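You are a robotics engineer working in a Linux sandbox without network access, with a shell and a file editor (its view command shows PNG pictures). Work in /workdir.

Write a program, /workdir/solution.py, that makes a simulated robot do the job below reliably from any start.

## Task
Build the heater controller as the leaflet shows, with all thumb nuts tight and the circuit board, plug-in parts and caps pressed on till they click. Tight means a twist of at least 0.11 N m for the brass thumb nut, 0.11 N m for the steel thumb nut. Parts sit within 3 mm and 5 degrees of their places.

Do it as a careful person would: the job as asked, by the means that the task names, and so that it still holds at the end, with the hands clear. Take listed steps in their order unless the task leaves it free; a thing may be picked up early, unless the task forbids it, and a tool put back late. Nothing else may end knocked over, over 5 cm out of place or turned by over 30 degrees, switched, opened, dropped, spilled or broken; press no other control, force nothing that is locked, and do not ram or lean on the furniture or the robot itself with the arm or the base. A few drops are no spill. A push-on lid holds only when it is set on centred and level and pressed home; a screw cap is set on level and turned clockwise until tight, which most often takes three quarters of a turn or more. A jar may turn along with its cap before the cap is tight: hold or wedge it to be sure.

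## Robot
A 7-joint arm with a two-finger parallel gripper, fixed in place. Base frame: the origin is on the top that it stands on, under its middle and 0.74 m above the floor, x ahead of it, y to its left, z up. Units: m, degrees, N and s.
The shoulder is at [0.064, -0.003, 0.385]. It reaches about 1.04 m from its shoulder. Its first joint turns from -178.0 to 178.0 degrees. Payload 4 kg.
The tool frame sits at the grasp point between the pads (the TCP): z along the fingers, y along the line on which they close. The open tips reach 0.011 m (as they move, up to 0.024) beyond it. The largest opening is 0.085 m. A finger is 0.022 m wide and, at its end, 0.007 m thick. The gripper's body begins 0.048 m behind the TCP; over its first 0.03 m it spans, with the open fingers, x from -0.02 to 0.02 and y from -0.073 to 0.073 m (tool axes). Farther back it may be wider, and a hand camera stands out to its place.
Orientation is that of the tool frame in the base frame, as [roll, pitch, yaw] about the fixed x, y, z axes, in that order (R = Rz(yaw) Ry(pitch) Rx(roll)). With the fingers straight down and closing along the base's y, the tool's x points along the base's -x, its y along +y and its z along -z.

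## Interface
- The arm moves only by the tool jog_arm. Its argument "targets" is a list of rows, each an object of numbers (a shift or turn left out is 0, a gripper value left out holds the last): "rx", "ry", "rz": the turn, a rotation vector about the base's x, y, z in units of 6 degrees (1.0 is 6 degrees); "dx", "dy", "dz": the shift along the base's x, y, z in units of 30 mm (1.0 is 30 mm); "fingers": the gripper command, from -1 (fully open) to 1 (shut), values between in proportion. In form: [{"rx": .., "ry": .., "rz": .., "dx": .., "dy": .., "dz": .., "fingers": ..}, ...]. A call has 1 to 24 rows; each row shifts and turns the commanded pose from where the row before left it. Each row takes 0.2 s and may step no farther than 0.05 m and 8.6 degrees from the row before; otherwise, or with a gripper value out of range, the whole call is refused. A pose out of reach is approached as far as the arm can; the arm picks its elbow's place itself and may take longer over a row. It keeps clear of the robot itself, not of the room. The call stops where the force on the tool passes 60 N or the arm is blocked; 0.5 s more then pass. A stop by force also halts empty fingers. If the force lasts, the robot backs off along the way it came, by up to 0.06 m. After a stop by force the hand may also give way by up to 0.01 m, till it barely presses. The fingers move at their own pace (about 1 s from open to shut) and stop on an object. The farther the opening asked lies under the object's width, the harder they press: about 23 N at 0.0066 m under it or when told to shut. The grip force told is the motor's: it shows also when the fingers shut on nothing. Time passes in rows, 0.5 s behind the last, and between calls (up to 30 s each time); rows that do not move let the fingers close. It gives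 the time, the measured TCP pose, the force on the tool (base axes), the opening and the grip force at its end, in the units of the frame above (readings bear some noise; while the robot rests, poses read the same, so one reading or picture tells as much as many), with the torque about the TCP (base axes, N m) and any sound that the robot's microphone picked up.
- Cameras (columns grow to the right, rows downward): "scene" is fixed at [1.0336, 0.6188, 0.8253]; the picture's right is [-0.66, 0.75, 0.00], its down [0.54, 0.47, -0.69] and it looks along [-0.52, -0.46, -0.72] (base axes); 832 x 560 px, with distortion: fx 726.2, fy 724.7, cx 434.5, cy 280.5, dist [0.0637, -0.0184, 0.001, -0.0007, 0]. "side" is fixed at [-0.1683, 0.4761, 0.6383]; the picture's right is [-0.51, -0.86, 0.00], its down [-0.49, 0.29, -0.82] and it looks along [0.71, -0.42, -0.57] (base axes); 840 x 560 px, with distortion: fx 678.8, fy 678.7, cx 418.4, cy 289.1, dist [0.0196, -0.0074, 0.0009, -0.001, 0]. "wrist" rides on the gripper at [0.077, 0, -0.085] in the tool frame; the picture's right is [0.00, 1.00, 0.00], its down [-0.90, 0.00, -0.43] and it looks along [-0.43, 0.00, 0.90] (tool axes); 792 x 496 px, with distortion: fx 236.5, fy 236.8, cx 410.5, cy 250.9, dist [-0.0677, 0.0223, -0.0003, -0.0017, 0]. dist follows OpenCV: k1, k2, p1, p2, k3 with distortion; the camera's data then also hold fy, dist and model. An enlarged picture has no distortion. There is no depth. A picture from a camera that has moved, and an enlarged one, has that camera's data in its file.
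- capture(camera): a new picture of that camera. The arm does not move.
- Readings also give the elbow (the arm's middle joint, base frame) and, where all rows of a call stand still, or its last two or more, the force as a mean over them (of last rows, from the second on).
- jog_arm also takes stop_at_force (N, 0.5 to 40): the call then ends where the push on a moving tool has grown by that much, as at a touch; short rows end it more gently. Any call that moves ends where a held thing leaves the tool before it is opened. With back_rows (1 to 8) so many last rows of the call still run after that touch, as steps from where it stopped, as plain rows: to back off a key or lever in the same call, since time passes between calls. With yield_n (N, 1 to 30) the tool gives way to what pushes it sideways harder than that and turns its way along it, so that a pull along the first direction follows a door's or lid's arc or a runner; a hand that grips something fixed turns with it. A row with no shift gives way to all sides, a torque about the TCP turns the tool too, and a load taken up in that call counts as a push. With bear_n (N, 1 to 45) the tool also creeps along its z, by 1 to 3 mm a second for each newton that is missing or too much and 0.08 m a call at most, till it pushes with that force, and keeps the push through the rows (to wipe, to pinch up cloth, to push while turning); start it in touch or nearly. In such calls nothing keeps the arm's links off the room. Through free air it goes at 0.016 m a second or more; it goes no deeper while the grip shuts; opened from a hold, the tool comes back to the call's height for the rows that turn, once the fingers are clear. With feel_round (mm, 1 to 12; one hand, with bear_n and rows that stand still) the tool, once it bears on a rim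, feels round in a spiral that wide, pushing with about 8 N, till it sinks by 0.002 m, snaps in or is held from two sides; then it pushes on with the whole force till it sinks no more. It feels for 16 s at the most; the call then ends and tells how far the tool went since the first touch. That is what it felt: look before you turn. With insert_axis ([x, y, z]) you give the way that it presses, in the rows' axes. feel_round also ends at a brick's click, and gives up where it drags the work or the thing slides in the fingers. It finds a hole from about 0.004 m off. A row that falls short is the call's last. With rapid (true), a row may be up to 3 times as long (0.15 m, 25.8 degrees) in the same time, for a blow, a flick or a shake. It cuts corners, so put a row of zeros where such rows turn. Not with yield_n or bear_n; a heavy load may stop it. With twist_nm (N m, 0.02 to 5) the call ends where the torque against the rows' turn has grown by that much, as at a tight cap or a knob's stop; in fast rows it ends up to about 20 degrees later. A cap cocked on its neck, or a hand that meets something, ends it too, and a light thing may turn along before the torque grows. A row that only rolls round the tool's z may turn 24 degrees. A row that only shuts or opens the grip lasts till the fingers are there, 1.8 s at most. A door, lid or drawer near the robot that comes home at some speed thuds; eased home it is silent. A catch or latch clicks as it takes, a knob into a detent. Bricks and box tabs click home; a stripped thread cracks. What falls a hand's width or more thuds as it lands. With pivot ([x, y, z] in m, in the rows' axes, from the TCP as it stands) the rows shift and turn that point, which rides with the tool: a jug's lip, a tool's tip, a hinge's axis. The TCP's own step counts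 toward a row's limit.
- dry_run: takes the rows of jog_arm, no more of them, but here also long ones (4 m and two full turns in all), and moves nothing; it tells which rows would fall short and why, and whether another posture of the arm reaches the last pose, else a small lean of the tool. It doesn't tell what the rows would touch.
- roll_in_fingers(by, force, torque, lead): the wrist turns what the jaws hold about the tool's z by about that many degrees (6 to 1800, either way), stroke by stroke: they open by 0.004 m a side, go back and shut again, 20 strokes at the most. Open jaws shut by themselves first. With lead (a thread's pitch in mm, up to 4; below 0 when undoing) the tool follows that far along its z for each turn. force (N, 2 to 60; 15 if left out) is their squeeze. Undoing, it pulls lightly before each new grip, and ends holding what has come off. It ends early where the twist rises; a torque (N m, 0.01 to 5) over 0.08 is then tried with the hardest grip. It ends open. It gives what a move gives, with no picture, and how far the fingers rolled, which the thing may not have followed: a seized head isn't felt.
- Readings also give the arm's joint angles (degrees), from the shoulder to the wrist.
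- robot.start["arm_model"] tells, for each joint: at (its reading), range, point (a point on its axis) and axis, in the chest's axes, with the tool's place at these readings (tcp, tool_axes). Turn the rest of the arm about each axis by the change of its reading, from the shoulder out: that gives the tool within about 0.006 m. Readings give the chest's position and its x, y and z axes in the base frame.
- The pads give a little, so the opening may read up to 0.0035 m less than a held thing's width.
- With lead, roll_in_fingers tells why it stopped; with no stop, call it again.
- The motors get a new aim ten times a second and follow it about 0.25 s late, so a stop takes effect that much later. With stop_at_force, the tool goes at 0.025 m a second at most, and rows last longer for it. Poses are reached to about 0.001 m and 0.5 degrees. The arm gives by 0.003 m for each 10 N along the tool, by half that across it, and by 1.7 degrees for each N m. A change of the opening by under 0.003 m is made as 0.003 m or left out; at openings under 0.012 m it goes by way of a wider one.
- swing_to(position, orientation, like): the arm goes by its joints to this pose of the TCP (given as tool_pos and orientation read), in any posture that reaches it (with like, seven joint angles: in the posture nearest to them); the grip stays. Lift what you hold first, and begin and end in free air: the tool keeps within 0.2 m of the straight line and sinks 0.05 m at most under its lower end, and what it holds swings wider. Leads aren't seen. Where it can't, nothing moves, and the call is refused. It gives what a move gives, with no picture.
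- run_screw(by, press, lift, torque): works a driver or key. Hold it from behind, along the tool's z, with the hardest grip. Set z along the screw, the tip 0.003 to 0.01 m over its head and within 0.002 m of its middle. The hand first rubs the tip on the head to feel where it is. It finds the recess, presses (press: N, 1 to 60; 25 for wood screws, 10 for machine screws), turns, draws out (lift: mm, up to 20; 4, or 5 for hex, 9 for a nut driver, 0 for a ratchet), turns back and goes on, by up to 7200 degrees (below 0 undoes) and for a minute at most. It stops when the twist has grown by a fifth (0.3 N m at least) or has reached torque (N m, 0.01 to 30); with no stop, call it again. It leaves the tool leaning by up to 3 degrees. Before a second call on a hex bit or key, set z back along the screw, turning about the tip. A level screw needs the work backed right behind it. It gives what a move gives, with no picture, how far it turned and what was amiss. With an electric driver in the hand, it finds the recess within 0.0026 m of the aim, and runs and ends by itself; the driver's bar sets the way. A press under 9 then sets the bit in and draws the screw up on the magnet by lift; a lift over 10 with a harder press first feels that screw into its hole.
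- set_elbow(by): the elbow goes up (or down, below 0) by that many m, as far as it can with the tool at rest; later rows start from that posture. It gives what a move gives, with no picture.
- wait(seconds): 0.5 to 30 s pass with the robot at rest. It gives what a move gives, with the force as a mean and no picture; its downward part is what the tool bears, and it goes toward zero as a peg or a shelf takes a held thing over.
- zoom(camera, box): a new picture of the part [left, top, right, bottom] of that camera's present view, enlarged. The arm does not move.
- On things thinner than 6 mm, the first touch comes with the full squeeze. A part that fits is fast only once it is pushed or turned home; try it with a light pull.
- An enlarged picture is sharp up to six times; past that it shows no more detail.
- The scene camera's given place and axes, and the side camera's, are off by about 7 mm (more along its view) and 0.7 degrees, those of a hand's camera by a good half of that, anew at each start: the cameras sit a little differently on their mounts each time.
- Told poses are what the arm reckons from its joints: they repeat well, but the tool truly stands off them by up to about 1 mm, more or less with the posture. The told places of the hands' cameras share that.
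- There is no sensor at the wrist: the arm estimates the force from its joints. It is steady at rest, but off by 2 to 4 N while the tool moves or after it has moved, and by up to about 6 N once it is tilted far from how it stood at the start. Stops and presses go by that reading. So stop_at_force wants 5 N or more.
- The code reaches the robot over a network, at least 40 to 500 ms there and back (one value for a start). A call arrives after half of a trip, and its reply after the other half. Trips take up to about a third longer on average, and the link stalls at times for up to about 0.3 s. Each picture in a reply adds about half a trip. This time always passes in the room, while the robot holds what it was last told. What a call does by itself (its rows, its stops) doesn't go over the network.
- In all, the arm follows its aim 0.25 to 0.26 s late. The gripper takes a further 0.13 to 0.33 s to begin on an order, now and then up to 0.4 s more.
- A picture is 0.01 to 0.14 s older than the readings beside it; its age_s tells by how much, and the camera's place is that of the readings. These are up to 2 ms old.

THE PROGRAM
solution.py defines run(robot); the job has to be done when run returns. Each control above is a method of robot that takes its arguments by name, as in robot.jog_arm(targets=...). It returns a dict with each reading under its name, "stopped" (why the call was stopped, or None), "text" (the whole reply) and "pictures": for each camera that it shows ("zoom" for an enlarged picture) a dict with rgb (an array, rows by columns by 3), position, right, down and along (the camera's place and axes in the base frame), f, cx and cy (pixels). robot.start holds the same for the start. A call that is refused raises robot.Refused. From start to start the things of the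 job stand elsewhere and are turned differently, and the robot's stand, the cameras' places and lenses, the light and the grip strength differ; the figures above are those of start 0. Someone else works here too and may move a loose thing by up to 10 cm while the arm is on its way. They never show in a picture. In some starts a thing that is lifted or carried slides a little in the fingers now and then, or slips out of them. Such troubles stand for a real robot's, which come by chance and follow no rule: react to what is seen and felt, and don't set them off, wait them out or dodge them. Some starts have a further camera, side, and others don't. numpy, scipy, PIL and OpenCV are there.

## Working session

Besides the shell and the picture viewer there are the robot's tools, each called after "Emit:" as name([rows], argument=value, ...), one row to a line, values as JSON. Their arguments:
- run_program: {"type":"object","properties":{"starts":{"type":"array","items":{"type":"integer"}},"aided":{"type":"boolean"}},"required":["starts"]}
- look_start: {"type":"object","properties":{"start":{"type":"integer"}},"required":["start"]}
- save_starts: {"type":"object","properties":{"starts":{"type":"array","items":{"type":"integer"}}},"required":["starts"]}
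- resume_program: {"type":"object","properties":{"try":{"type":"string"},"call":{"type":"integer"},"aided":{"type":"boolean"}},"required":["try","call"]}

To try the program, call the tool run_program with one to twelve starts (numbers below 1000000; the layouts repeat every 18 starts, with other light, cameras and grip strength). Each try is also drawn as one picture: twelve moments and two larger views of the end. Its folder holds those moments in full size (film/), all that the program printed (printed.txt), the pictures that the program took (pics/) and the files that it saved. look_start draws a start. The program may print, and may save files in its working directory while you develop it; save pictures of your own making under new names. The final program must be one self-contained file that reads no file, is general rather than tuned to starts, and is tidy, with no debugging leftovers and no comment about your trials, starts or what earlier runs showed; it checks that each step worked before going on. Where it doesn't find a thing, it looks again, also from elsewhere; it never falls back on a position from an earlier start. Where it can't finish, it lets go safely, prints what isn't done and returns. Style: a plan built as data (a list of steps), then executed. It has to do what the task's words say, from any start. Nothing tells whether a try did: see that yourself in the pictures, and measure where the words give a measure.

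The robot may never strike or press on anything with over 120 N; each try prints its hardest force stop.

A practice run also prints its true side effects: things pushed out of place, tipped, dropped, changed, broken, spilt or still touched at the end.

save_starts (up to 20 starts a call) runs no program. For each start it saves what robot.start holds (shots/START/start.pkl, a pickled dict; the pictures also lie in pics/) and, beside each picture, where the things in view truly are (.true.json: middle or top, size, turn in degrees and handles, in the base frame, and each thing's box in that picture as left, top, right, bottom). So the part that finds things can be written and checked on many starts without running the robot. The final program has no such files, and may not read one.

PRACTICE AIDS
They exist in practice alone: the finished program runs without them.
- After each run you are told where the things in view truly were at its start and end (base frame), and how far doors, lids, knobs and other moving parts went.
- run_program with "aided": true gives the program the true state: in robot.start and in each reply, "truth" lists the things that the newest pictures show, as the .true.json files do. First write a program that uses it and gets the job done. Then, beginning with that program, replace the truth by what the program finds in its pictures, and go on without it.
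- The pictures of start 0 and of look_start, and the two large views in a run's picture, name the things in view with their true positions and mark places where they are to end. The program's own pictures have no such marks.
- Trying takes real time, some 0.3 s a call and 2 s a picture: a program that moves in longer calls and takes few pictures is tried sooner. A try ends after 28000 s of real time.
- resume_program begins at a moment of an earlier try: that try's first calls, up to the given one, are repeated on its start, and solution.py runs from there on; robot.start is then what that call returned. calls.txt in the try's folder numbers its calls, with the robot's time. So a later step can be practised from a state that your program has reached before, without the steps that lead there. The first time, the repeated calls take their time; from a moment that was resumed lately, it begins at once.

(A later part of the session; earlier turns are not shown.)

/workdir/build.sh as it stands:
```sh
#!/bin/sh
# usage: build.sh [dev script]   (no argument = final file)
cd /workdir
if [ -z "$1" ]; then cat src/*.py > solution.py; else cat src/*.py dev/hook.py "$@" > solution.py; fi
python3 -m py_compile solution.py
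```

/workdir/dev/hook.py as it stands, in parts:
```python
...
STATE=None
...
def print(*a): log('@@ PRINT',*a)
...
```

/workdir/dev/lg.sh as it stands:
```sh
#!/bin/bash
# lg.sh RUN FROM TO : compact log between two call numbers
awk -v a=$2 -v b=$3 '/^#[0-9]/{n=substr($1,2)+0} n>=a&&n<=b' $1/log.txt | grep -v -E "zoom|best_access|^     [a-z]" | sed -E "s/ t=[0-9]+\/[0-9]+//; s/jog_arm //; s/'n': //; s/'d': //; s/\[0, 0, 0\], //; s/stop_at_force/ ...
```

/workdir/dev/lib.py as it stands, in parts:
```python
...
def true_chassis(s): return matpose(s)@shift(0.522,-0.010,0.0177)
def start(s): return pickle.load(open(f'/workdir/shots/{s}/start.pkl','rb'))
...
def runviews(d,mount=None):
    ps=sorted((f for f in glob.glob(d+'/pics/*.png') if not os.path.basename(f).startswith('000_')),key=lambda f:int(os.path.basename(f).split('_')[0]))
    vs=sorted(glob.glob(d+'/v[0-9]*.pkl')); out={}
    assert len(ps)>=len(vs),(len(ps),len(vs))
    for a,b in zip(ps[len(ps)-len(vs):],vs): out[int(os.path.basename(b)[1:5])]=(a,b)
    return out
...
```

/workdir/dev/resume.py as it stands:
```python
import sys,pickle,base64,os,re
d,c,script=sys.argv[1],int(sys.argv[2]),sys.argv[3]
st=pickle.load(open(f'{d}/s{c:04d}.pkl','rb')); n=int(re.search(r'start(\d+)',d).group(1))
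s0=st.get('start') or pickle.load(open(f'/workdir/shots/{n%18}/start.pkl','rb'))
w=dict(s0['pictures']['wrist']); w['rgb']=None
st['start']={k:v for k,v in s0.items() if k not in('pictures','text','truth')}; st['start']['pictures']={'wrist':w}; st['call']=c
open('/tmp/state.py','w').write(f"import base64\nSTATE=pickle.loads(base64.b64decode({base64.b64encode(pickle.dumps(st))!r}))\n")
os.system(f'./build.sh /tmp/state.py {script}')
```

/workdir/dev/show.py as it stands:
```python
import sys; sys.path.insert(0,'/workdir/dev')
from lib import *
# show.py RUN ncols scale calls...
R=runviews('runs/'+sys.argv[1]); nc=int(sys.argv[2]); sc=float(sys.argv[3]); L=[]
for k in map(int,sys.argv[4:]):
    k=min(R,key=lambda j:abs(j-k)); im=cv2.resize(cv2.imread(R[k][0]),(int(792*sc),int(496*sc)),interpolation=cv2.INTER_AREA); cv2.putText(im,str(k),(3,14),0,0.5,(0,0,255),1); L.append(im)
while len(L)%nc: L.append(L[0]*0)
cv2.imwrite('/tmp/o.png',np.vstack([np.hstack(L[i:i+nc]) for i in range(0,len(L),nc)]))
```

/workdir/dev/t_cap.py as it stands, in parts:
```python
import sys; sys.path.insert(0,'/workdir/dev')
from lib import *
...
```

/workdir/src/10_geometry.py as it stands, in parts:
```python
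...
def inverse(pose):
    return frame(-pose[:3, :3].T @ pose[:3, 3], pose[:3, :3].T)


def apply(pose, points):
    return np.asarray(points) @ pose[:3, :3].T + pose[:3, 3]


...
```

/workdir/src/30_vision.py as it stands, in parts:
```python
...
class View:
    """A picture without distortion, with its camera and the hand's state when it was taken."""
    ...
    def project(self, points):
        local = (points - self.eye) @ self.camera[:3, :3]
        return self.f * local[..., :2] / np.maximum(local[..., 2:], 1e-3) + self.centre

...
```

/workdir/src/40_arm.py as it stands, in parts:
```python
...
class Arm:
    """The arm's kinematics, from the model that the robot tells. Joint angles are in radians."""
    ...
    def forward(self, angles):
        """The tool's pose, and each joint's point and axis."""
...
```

```bash
cd /workdir; dev/lg.sh runs/013_start1 535 557 170; python3 dev/show.py 013_start1 3 0.62 546 551 552 554 555 558 567 578 581 584 587 598
```

```text
#535 swing_to {err: 0.6} -> [3.5 59.7 144.1] F=[-0.9, -1.6, -1.1] w=2.8
#536 {2, [0.0, 0.0, -20.0]} -> [3.3 59.3 124.0] F=[-0.3, 0.2, -1.1] w=2.8
== see_held silver panel 1s 0.73 [1.09 0.06 66.29 | 179.98 -2.65 0.02]
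   fit[follow_chassis] body 0.71 moved [0.05 0.70 -0.00 | -0.01 0.00 0.25] at [0.05 0.22 0.50 | 0.00 0.03 -0.14]
#539 {3, [-8.07, 0.73, -4.65]} -> [-4.4 59.5 120.9] F=[-0.5, -1.8, -1.4] w=2.8
== see_held silver panel 1s 0.84 [7.83 0.05 55.80 | 179.95 4.50 0.05]
#542 {3, [0.69, 0.38, -10.74]} -> [-3.9 60.1 109.0] F=[0.9, -0.3, 0.3] w=2.8
== see_held silver panel 1s 0.78 [7.41 0.06 55.80 | 179.98 4.84 0.16]
#545 {1, [0.73, -0.0, 0.45]} -> [-2.9 59.3 110.3] F=[1.0, 0.1, 0.0] w=2.8
== see_held silver panel 1s 0.75 [7.29 0.07 55.80 | -179.93 4.88 0.14]
#548 {1, [0.21, 0.35, -0.07]} -> [-2.4 60.8 109.6] F=[0.1, 0.5, -0.3] w=2.8
== see_held silver panel 1s 0.79 [7.06 0.06 55.80 | -179.99 4.97 0.07]
== align silver panel 13s seat [0.22 60.12 0.48 | -0.04 0.04 -0.10] tool_z_at_seat 56.7
#551 {saf: 7, 14, [0.0, 0.0, -55.73]} -> [-1.3 60.8 86.1] F=[2.3, 0.2, -1.8] w=2.8 stopped in row 8: TOUCH
#552 {saf: 12, 9, [0.0, 0.0, -34.39]} -> [-2.4 61.4 83.6] F=[3.2, 1.4, -5.5] w=3.1 stopped in row 4: TOUCH
#553 {6, [0.48, -1.11, 28.51]} -> [-2.5 59.3 113.3] F=[-0.5, -0.5, -13.8] w=3.6
== see_held silver panel 1s 0.74 [10.77 0.03 45.18 | 179.81 11.79 -0.14]
   fit[follow_chassis] body 0.29 moved [-1.78 0.05 -0.01 | 0.00 -0.00 -0.31] at [-1.73 0.26 0.50 | 0.00 0.02 -0.45]
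#556 capture
   fit[follow_chassis] body 0.27 moved [-1.89 -1.38 0.01 | 0.00 -0.00 0.32] at [-23.82 -5.23 0.53 | 0.00 0.03 1.69]
#557 {2, [-0.8, -0.01, -12.27]} -> [-2.8 60.4 103.0] F=[-1.0, 0.0, -11.4] w=3.1
```

View /tmp/o.png

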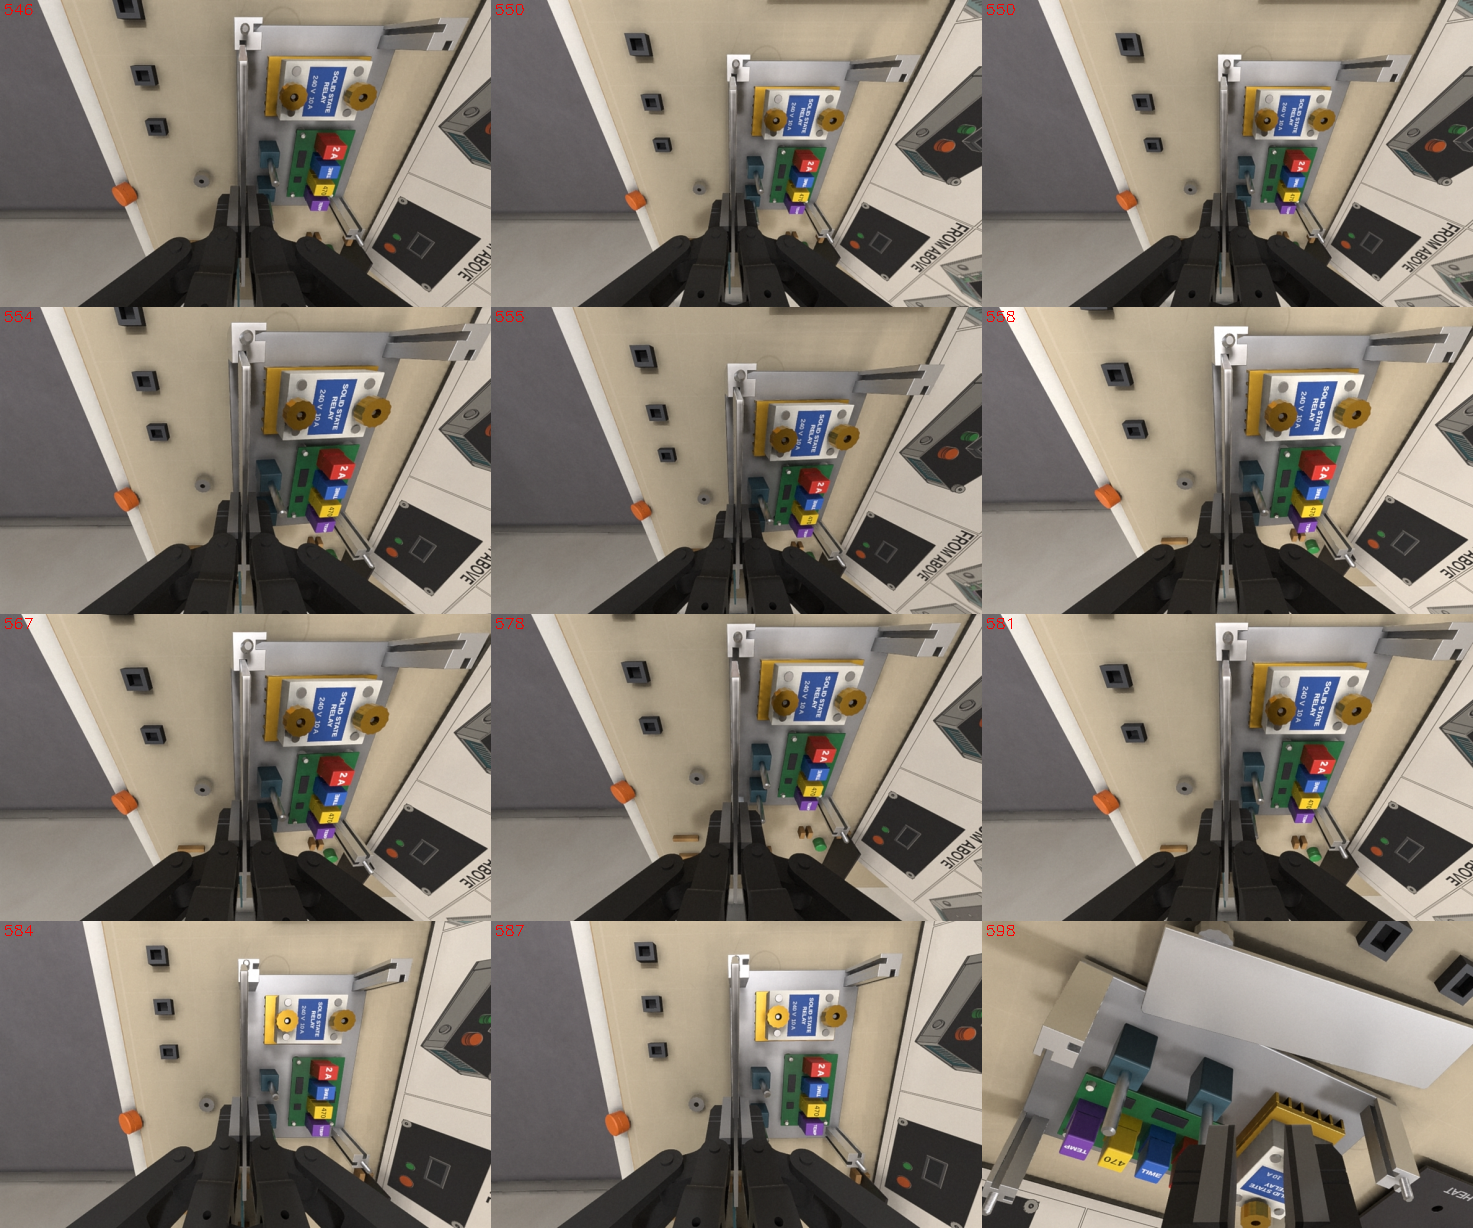

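```bash
cd /workdir; grep -c "slipped" runs/013_*/log.txt | tr '\n' ' '; cat > dev/x_sw.py <<'EOF'
def run(robot):
    import builtins
    P=builtins.print
    s0=STATE['start']; arm=Arm(s0)
    a0=np.array(robot.start['joint angles']); like=np.array([-18.557, 58.411, 2.161, 48.406, -0.675, 64.258, -39.671])
    P('from',a0)
    path=np.array([arm.forward(np.radians(a))[0][:3,3] for a in np.linspace(a0,like,6)]); P(path.round(3).tolist())
    def sw(a,uselike=True):
        T=arm.forward(np.radians(a))[0]
        try:
            r=robot.swing_to(position=T[:3,3].tolist(),orientation=Rotation.from_matrix(T[:3,:3]).as_euler('xyz',degrees=True).tolist(),**({'like':list(map(float,a))} if uselike else {}))
            P('ok',np.round(a).tolist(),r['joint angles'],r['clock']); return True
        except robot.Refused as e: P('refused',np.round(a).tolist(),e); return False
    sw(like)
    for f in (0.9,0.75,0.5,0.25):
        if sw(a0+f*(like-a0)): break
    sw(like) or sw(like,False)
EOF
ls runs/013_start6/s*.pkl; python3 dev/resume.py runs/013_start6 $(ls runs/013_start6/s0*.pkl | tail -1 | sed -E 's/.*s0*([0-9]+).pkl/\1/') dev/x_sw.py; sed -n '93,97p' runs/013_start6/calls.txt | cut -c1-200
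```

```text
runs/013_start0/log.txt:0 runs/013_start1/log.txt:0 runs/013_start11/log.txt:0 runs/013_start2/log.txt:0 runs/013_start3/log.txt:0 runs/013_start4/log.txt:0 runs/013_start5/log.txt:0 runs/013_start6/log.txt:0 runs/013_start6/s0029.pkl
runs/013_start6/s0081.pkl
93 244.4 s jog_arm
94 248.8 s jog_arm
95 249.0 s zoom
96 251.3 s jog_arm
97 253.2 s jog_arm
```

Emit:
resume_program(try="013_start6", call=95)

```text
start 6: the program ran to its end; ended at 256 s after 3 calls; force stops 0; side effects: cc relay is still touched; picture: runs/014_start6/film.png
truly, at the start (base frame, m): gold heat sink middle [0.86, -0.367, 0.017], turned 72.0 degrees; white relay middle [0.819, -0.239, 0.021], turned 111.0 degrees; silver socket panel middle [0.343, -0.062, 0.036], turned 135.0 degrees; black mains panel middle [0.303, -0.103, 0.036], turned 135.0 degrees; teal vent panel middle [0.433, -0.001, 0.036], turned 135.0 degrees; teal vent panel middle [0.368, -0.01, 0.036], turned 135.0 degrees; black controller lid middle [0.683, -0.392, 0.027], turned 135.0 degrees; brass thumb nut middle [0.462, 0.132, 0.017], turned 41.0 degrees; brass thumb nut middle [0.288, 0.069, 0.008], turned -133.0 degrees; green circuit board middle [0.496, 0.041, 0.024], turned 135.0 degrees; red fuse middle [0.726, -0.294, 0.018], turned -23.0 degrees; blue timer module middle [0.597, -0.097, 0.018], turned -144.0 degrees; yellow capacitor middle [0.697, -0.236, 0.018], turned -169.0 degrees; purple sensor module middle [0.771, -0.337, 0.018], turned -171.0 degrees; steel thumb nut middle [0.622, -0.131, 0.017], turned 113.0 degrees; steel thumb nut middle [0.425, -0.066, 0.017], turned 175.0 degrees
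truly, at the end (base frame, m): gold heat sink middle [0.575, -0.235, 0.024], turned -45.0 degrees; white relay middle [0.73, -0.241, 0.189], turned -149.0 degrees; silver socket panel middle [0.343, -0.062, 0.036], turned 135.0 degrees; black mains panel middle [0.303, -0.103, 0.036], turned 135.0 degrees; teal vent panel middle [0.433, -0.001, 0.036], turned 135.0 degrees; teal vent panel middle [0.368, -0.01, 0.036], turned 135.0 degrees; black controller lid middle [0.683, -0.392, 0.027], turned 135.0 degrees; brass thumb nut middle [0.462, 0.132, 0.017], turned 41.0 degrees; brass thumb nut middle [0.288, 0.069, 0.008], turned -133.0 degrees; green circuit board middle [0.496, 0.041, 0.024], turned 135.0 degrees; red fuse middle [0.726, -0.294, 0.018], turned -23.0 degrees; blue timer module middle [0.597, -0.097, 0.018], turned -145.0 degrees; yellow capacitor middle [0.697, -0.236, 0.018], turned -169.0 degrees; purple sensor module middle [0.771, -0.337, 0.018], turned -171.0 degrees; steel thumb nut middle [0.622, -0.131, 0.017], turned 113.0 degrees; steel thumb nut middle [0.425, -0.066, 0.017], turned 175.0 degrees
from [ -22.3   74.4    4.4   29.4  -20.5   62.6 -129.3]
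[[0.814, -0.241, 0.133], [0.798, -0.241, 0.147], [0.782, -0.24, 0.161], [0.764, -0.24, 0.177], [0.745, -0.239, 0.192], [0.726, -0.239, 0.208]]
refused [-19.0, 58.0, 2.0, 48.0, -1.0, 64.0, -40.0] it found no way there; nothing moved
ok [-19.0, 60.0, 2.0, 47.0, -3.0, 64.0, -49.0] [-19.3, 60.2, 1.7, 46.1, -2.2, 64.5, -48.9] 254.7
ok [-19.0, 58.0, 2.0, 48.0, -1.0, 64.0, -40.0] [-18.4, 58.5, 2.4, 48.2, -0.9, 64.5, -39.6] 256.0
```

```bash
cd /workdir; export OMP_NUM_THREADS=1; grep -A19 "== survey" runs/013_start5/log.txt | cut -c1-90 | grep -E "board|lid|cap"; dev/lg.sh runs/013_start5 200 225 150 | grep -v swing_to; echo; dev/lg.sh runs/013_start11 775 945 150 | grep -E "^==|@@|roll" | grep -v see_held| cut -c1-140 | head -60; python3 dev/show.py 013_start5 3 0.6 203 205 207 209 211 213
```

```text
     circuit board [-200.19 139.76 1.74 | 0.26 -0.08 -0.03]
     lid [237.96 -34.74 1.46 | 0.09 0.08 0.00]
     green cap [-325.06 39.43 7.45 | -179.87 0.73 -0.25]
     orange cap [-59.31 101.21 7.35 | 179.54 0.02 -3.34]
#202 {1, w: 85.0} -> [-228.0 105.3 229.5] F=[0.9, 1.7, -0.7] w=85.3
#219 {1, w: 85.0} -> [-282.1 -65.1 233.2] F=[4.3, -0.3, -0.4] w=85.3

== take steel nut 7s
== align steel nut 9s seat [-89.81 -59.01 59.42 | -0.01 -0.07 -60.16] tool_z_at_seat 90.2
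#794 roll_in_fingers {by: 900, force: 15, torque: 0.14, lead: 0.8} -> [-89.0 -60.8 88.3] F=[-0.5, -2.1, 3.4] w=0.0 the grip shut on nothing 
#796 roll_in_fingers {by: 900, force: 15, torque: 0.14, lead: 0.8} -> [-88.8 -60.8 91.0] F=[0.7, -2.0, 2.4] w=0.0 the jaws are shut, and hol
#798 roll_in_fingers {by: 900, force: 15, torque: 0.14, lead: 0.8} -> [-89.0 -61.0 91.6] F=[1.7, -0.6, 0.5] w=0.0 the jaws are shut, and hol
#800 roll_in_fingers {by: 900, force: 15, torque: 0.14, lead: 0.8} -> [-89.6 -60.2 90.8] F=[1.6, -1.6, 3.4] w=0.0 the jaws are shut, and hol
#802 roll_in_fingers {by: 900, force: 15, torque: 0.14, lead: 0.8} -> [-88.8 -60.9 91.7] F=[1.0, -2.9, 2.5] w=0.0 the jaws are shut, and hol
#804 roll_in_fingers {by: 900, force: 15, torque: 0.14, lead: 0.8} -> [-89.7 -60.3 90.6] F=[-1.2, -3.3, 2.7] w=0.0 the jaws are shut, and ho
#806 roll_in_fingers {by: 900, force: 15, torque: 0.14, lead: 0.8} -> [-88.9 -60.8 91.7] F=[-0.1, -1.0, 3.8] w=0.0 the jaws are shut, and ho
== check steel nut 6s False 0.16 [-104.82 -68.76 106.56 | -0.14 0.45 -60.10]
@@ PRINT Trouble: the steel nut does not sit right.
@@ TROUBLE steel nut the steel nut does not sit right
== inspect steel nut 8s False [-159.96 -55.83 0.20 | -34.96 46.79 22.86] lean 56
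== inspect steel nut 6s True [-78.40 -110.01 8.17 | -135.39 2.31 -176.56] lean 135
== best_grasp steel nut 0s cost inf
== best_grasp steel nut 11s cost inf
== best_grasp steel nut 8s cost 91.5 tilt 135 w 18.0 open 30.0 gcost 18.5 [0.00 -12.90 -12.60 | -0.00 45.00 90.00]
== take steel nut 9s
== set_down steel nut 8s
== inspect steel nut 5s True [210.72 88.04 1.93 | 92.23 88.52 -116.76] lean 90
== best_grasp steel nut 0s cost inf
== best_grasp steel nut 6s cost 79.7 tilt 35 w 18.0 open 30.0 gcost 21.4 [-15.71 -0.00 26.88 | 180.00 35.00 180.00]
== take steel nut 7s
== set_down steel nut 8s
== inspect steel nut 5s True [204.94 94.38 -6.40 | -0.44 0.11 93.53] lean 0
== best_grasp steel nut 0s cost 7.7 tilt 0 w 18.0 open 30.0 gcost 7.5 [0.00 -0.00 28.21 | 180.00 0.00 -120.00]
== take steel nut 5s
== align steel nut 13s seat [-106.93 -62.29 97.16 | -0.02 -0.06 -33.00] tool_z_at_seat 144.8
#902 roll_in_fingers {by: 900, force: 15, torque: 0.14, lead: 0.8} -> [-107.4 -62.6 119.6] F=[-0.2, -1.9, 1.9] w=0.0 the grip shut on nothin
#904 roll_in_fingers {by: 900, force: 15, torque: 0.14, lead: 0.8} -> [-107.1 -62.5 145.6] F=[-1.5, -2.3, 1.1] w=0.0 the jaws are shut, and 
#906 roll_in_fingers {by: 900, force: 15, torque: 0.14, lead: 0.8} -> [-107.1 -62.5 145.6] F=[-1.4, -2.3, 1.1] w=0.0 the jaws are shut, and 
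#908 roll_in_fingers {by: 900, force: 15, torque: 0.14, lead: 0.8} -> [-108.3 -62.5 145.7] F=[1.0, -2.7, 3.3] w=0.0 the jaws are shut, and h
#910 roll_in_fingers {by: 900, force: 15, torque: 0.14, lead: 0.8} -> [-107.9 -63.2 146.3] F=[-0.6, -1.3, 3.6] w=0.0 the jaws are shut, and 
#912 roll_in_fingers {by: 900, force: 15, torque: 0.14, lead: 0.8} -> [-107.4 -62.8 145.2] F=[0.2, -1.4, 3.5] w=0.0 the jaws are shut, and h
#914 roll_in_fingers {by: 900, force: 15, torque: 0.14, lead: 0.8} -> [-107.4 -62.7 146.2] F=[0.9, -0.6, 3.2] w=0.0 the jaws are shut, and h
== check steel nut 6s False 0.12 [-115.74 -69.75 116.75 | -0.04 0.05 -30.00]
@@ PRINT Trouble: the steel nut does not sit right.
@@ TROUBLE steel nut the steel nut does not sit right
== inspect steel nut 5s False [-159.15 -85.97 3.04 | 80.27 20.86 3.44] lean 81
== inspect steel nut 6s True [-108.21 -63.54 -6.43 | 2.46 1.66 -70.70] lean 3
== best_grasp steel nut 0s cost 12.8 tilt 0 w 18.0 open 30.0 gcost 7.5 [-0.00 -0.00 28.21 | -180.00 0.00 105.00]
== take steel nut RAISED Trouble the steel nut is no longer where it was
@@ PRINT Trouble: the steel nut is no longer where it was.
@@ TROUBLE steel nut the steel nut is no longer where it was
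```

View /tmp/o.png

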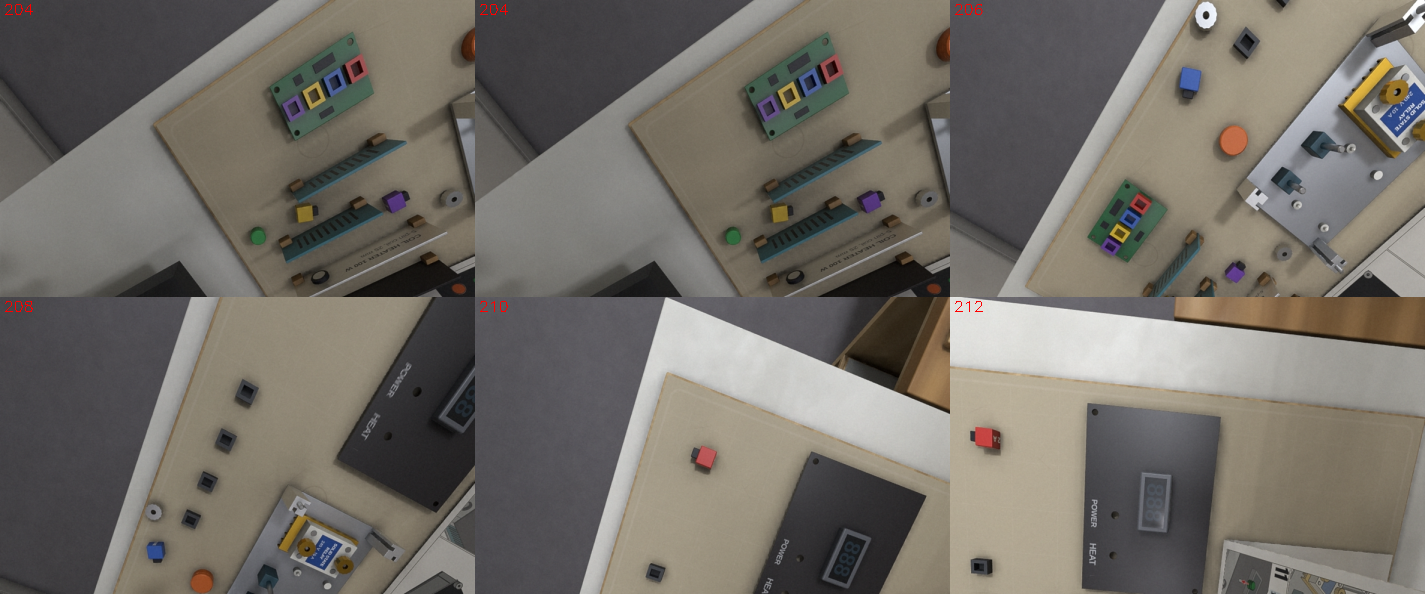

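```bash
cd /workdir; export OMP_NUM_THREADS=1; dev/lg.sh runs/013_start5 186 202 150 | grep -v -E "swing_to"; echo; dev/lg.sh runs/013_start11 783 794 150 ; python3 - <<'EOF'
import sys; sys.path.insert(0,'/workdir/dev')
from lib import *
L=[]
for run,ks in (('013_start5',[192,194,199]),('013_start11',[784,786,789,791,792,812])):
    R=runviews('runs/'+run)
    for k in ks:
        k=min(R,key=lambda j:abs(j-k)); im=cv2.resize(cv2.imread(R[k][0]),(475,298),interpolation=cv2.INTER_AREA); cv2.putText(im,str(k),(3,14),0,0.5,(0,0,255),1); L.append(im)
cv2.imwrite('/tmp/o.png',np.vstack([np.hstack(L[i:i+3]) for i in range(0,9,3)]))
EOF
```

```text
#186 roll_in_fingers {by: 900, force: 15, torque: 0.14, lead: 0.8} -> [49.7 -24.5 60.0] F=[-0.5, 0.1, -0.7] w=27.3 the twist at the wrist rose to the 
#187 {saf: 8, 16, [0.46, 0.24, 1.48]} -> [50.2 -24.7 61.2] F=[0.9, 0.8, 1.3] w=26.8
#188 roll_in_fingers {by: 900, force: 25, torque: 0.2, lead: 0.8} -> [50.3 -24.8 61.7] F=[2.0, 1.0, 0.7] w=26.0 the twist at the wrist rose to the tor
#189 {1, w: 30.0} -> [50.3 -24.8 61.7] F=[2.1, 1.0, 0.7] w=29.9
#190 {4, [0.32, 0.24, 45.0]} -> [50.6 -24.7 107.0] F=[0.5, 0.3, -1.8] w=29.9
   fit[follow_chassis] body 0.87 moved [0.33 -0.19 0.10 | -0.00 -0.01 -0.03] at [0.15 -0.46 0.60 | 0.02 0.00 0.01]
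== check brass nut 4s True 0.85 [49.99 -24.08 32.40 | -0.16 -0.12 120.08]
@@ DONE brass nut [50.14 -24.55 32.98 | -0.17 -0.14 120.08] 186s
#### STATE 193 begin circuit board
#194 {1, w: 85.0} -> [52.5 -14.1 112.6] F=[0.9, 0.2, 0.1] w=85.3
   fit[inspect] circuit board 0.92 moved [-0.16 -0.07 -0.00 | -0.35 0.03 -0.02] at [-200.35 139.69 1.74 | -0.09 -0.04 -0.05]
== inspect circuit board 4s False [-200.35 139.69 1.74 | -0.09 -0.04 -0.05] lean 0
#199 {1, w: 85.0} -> [-218.6 147.2 100.8] F=[1.6, 0.9, -1.6] w=85.3
#202 {1, w: 85.0} -> [-228.0 105.3 229.5] F=[0.9, 1.7, -0.7] w=85.3

#784 {1, [-0.14, -0.41, -0.12]} -> [-90.8 -60.9 101.2] F=[0.2, -1.5, 2.0] w=17.9
== see_held steel nut 1s 0.70 [0.33 0.13 27.94 | 179.94 2.17 -180.00]
#787 {1, [-0.05, -0.29, -0.18]} -> [-90.4 -61.2 100.7] F=[0.0, -1.7, 2.1] w=17.9
== see_held steel nut 1s 0.69 [0.34 0.11 27.96 | 179.98 2.20 -180.00]
#790 {1, [-0.07, -0.35, 0.26]} -> [-90.5 -61.1 100.8] F=[-0.3, -0.7, 2.6] w=17.9
== see_held steel nut 1s 0.77 [0.15 0.03 27.96 | 179.99 3.03 -180.00]
== align steel nut 9s seat [-89.81 -59.01 59.42 | -0.01 -0.07 -60.16] tool_z_at_seat 90.2
#793 {saf: 7, 5, [0.0, 0.0, -16.62]} -> [-89.7 -61.1 91.0] F=[-2.0, -0.3, 4.7] w=17.9 stopped in row 5: TOUCH
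#794 roll_in_fingers {by: 900, force: 15, torque: 0.14, lead: 0.8} -> [-89.0 -60.8 88.3] F=[-0.5, -2.1, 3.4] w=0.0 the grip shut on nothing {fingers r
```

View /tmp/o.png

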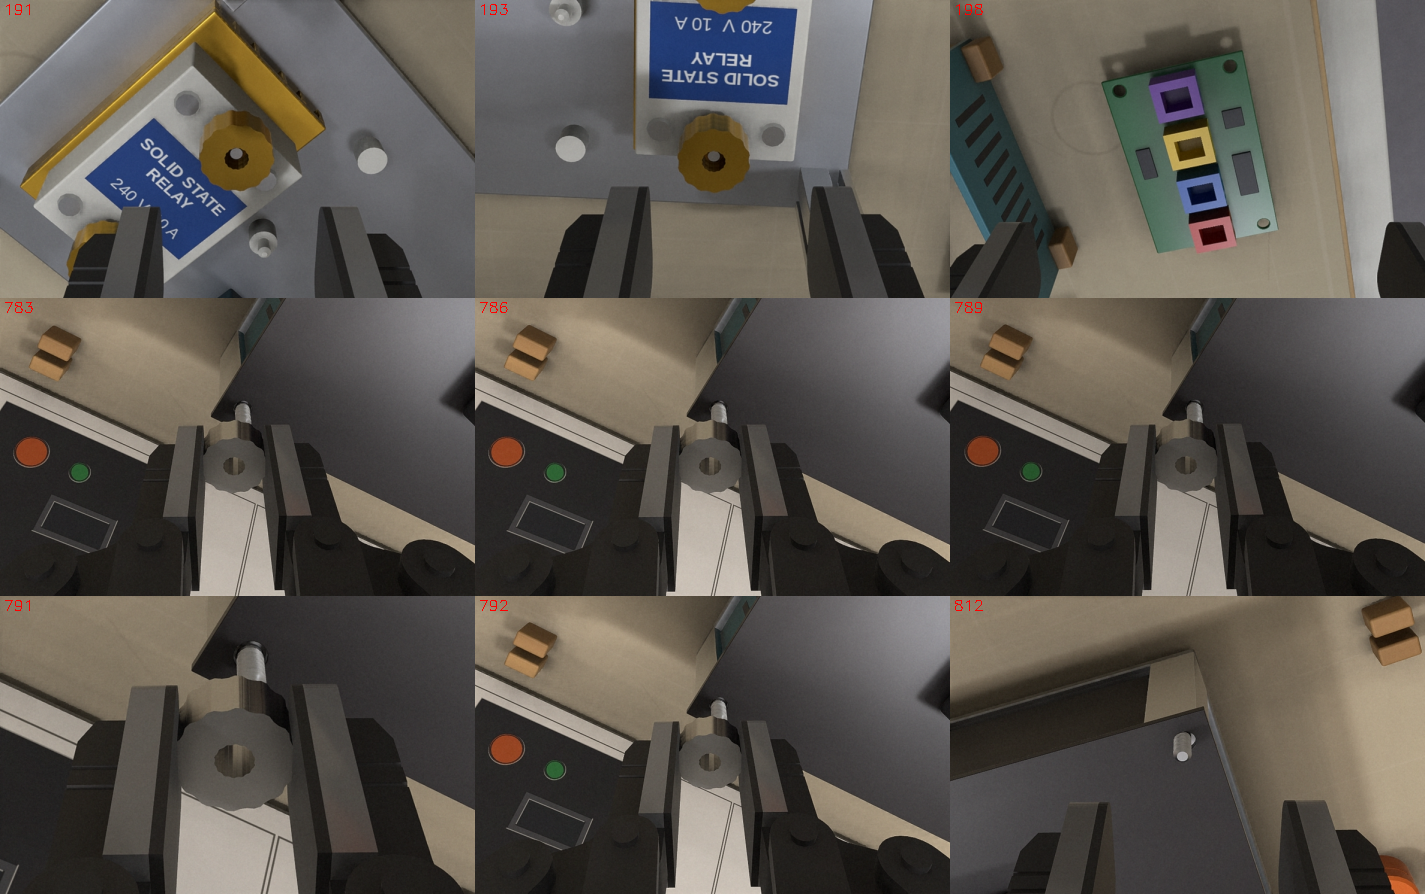

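```bash
cd /workdir; export OMP_NUM_THREADS=1; python3 - <<'EOF'
import sys; sys.path.insert(0,'/workdir/dev')
from lib import *
L=[]
for s in range(18):
    st=start(s); p=st['pictures']['scene']; ch=true_chassis(s); v=View(p)
    e=apply(inverse(ch),v.eye); r=apply(inverse(ch),[0,0,0]); c=v.project(ch[:3,3]).astype(int)
    print(s,e.round(2),'robot',r[:2].round(2),'px',c,'f',round(v.f),v.size,'side' in st['pictures'])
EOF
```

```text
0 [0.51 0.63 0.81] robot [-0.52  0.01] px [347 270] f 726 [832 560] True
1 [-0.55  0.45  0.79] robot [-0.57  0.06] px [519 301] f 693 [832 560] True
2 [0.63 0.54 0.63] robot [-0.52 -0.24] px [365 288] f 640 [832 560] True
3 [0.03 0.31 1.07] robot [-0.52 -0.04] px [410 207] f 642 [832 560] True
4 [-0.56  0.62  0.64] robot [-0.52 -0.04] px [503 279] f 642 [832 560] True
5 [0.61 0.62 0.59] robot [-0.52 -0.14] px [371 304] f 710 [832 560] True
6 [0.56 0.6  0.67] robot [-0.52 -0.24] px [387 293] f 636 [832 560] True
7 [0.69 0.46 0.65] robot [-0.52 -0.09] px [382 274] f 632 [832 560] True
8 [-0.67  0.46  0.68] robot [-0.52 -0.04] px [503 283] f 612 [832 560] True
9 [-0.54  0.49  0.8 ] robot [-0.57  0.11] px [478 286] f 652 [832 560] True
10 [0.55 0.43 0.79] robot [-0.52 -0.14] px [346 268] f 601 [832 560] True
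11 [-0.5   0.57  0.78] robot [ 0.18 -0.44] px [499 304] f 744 [832 560] True
12 [0.58 0.5  0.77] robot [-0.52 -0.14] px [364 271] f 618 [832 560] True
13 [-0.52  0.39  0.85] robot [-0.52 -0.14] px [496 271] f 537 [832 560] True
14 [0.13 0.06 1.04] robot [-0.52 -0.14] px [333 346] f 731 [832 560] True
15 [-0.46  0.43  0.89] robot [-0.52 -0.14] px [502 252] f 540 [832 560] True
16 [-0.66  0.53  0.68] robot [-0.57 -0.04] px [484 287] f 645 [832 560] True
17 [0.58 0.33 0.8 ] robot [-0.57  0.01] px [346 288] f 638 [832 560] True
```

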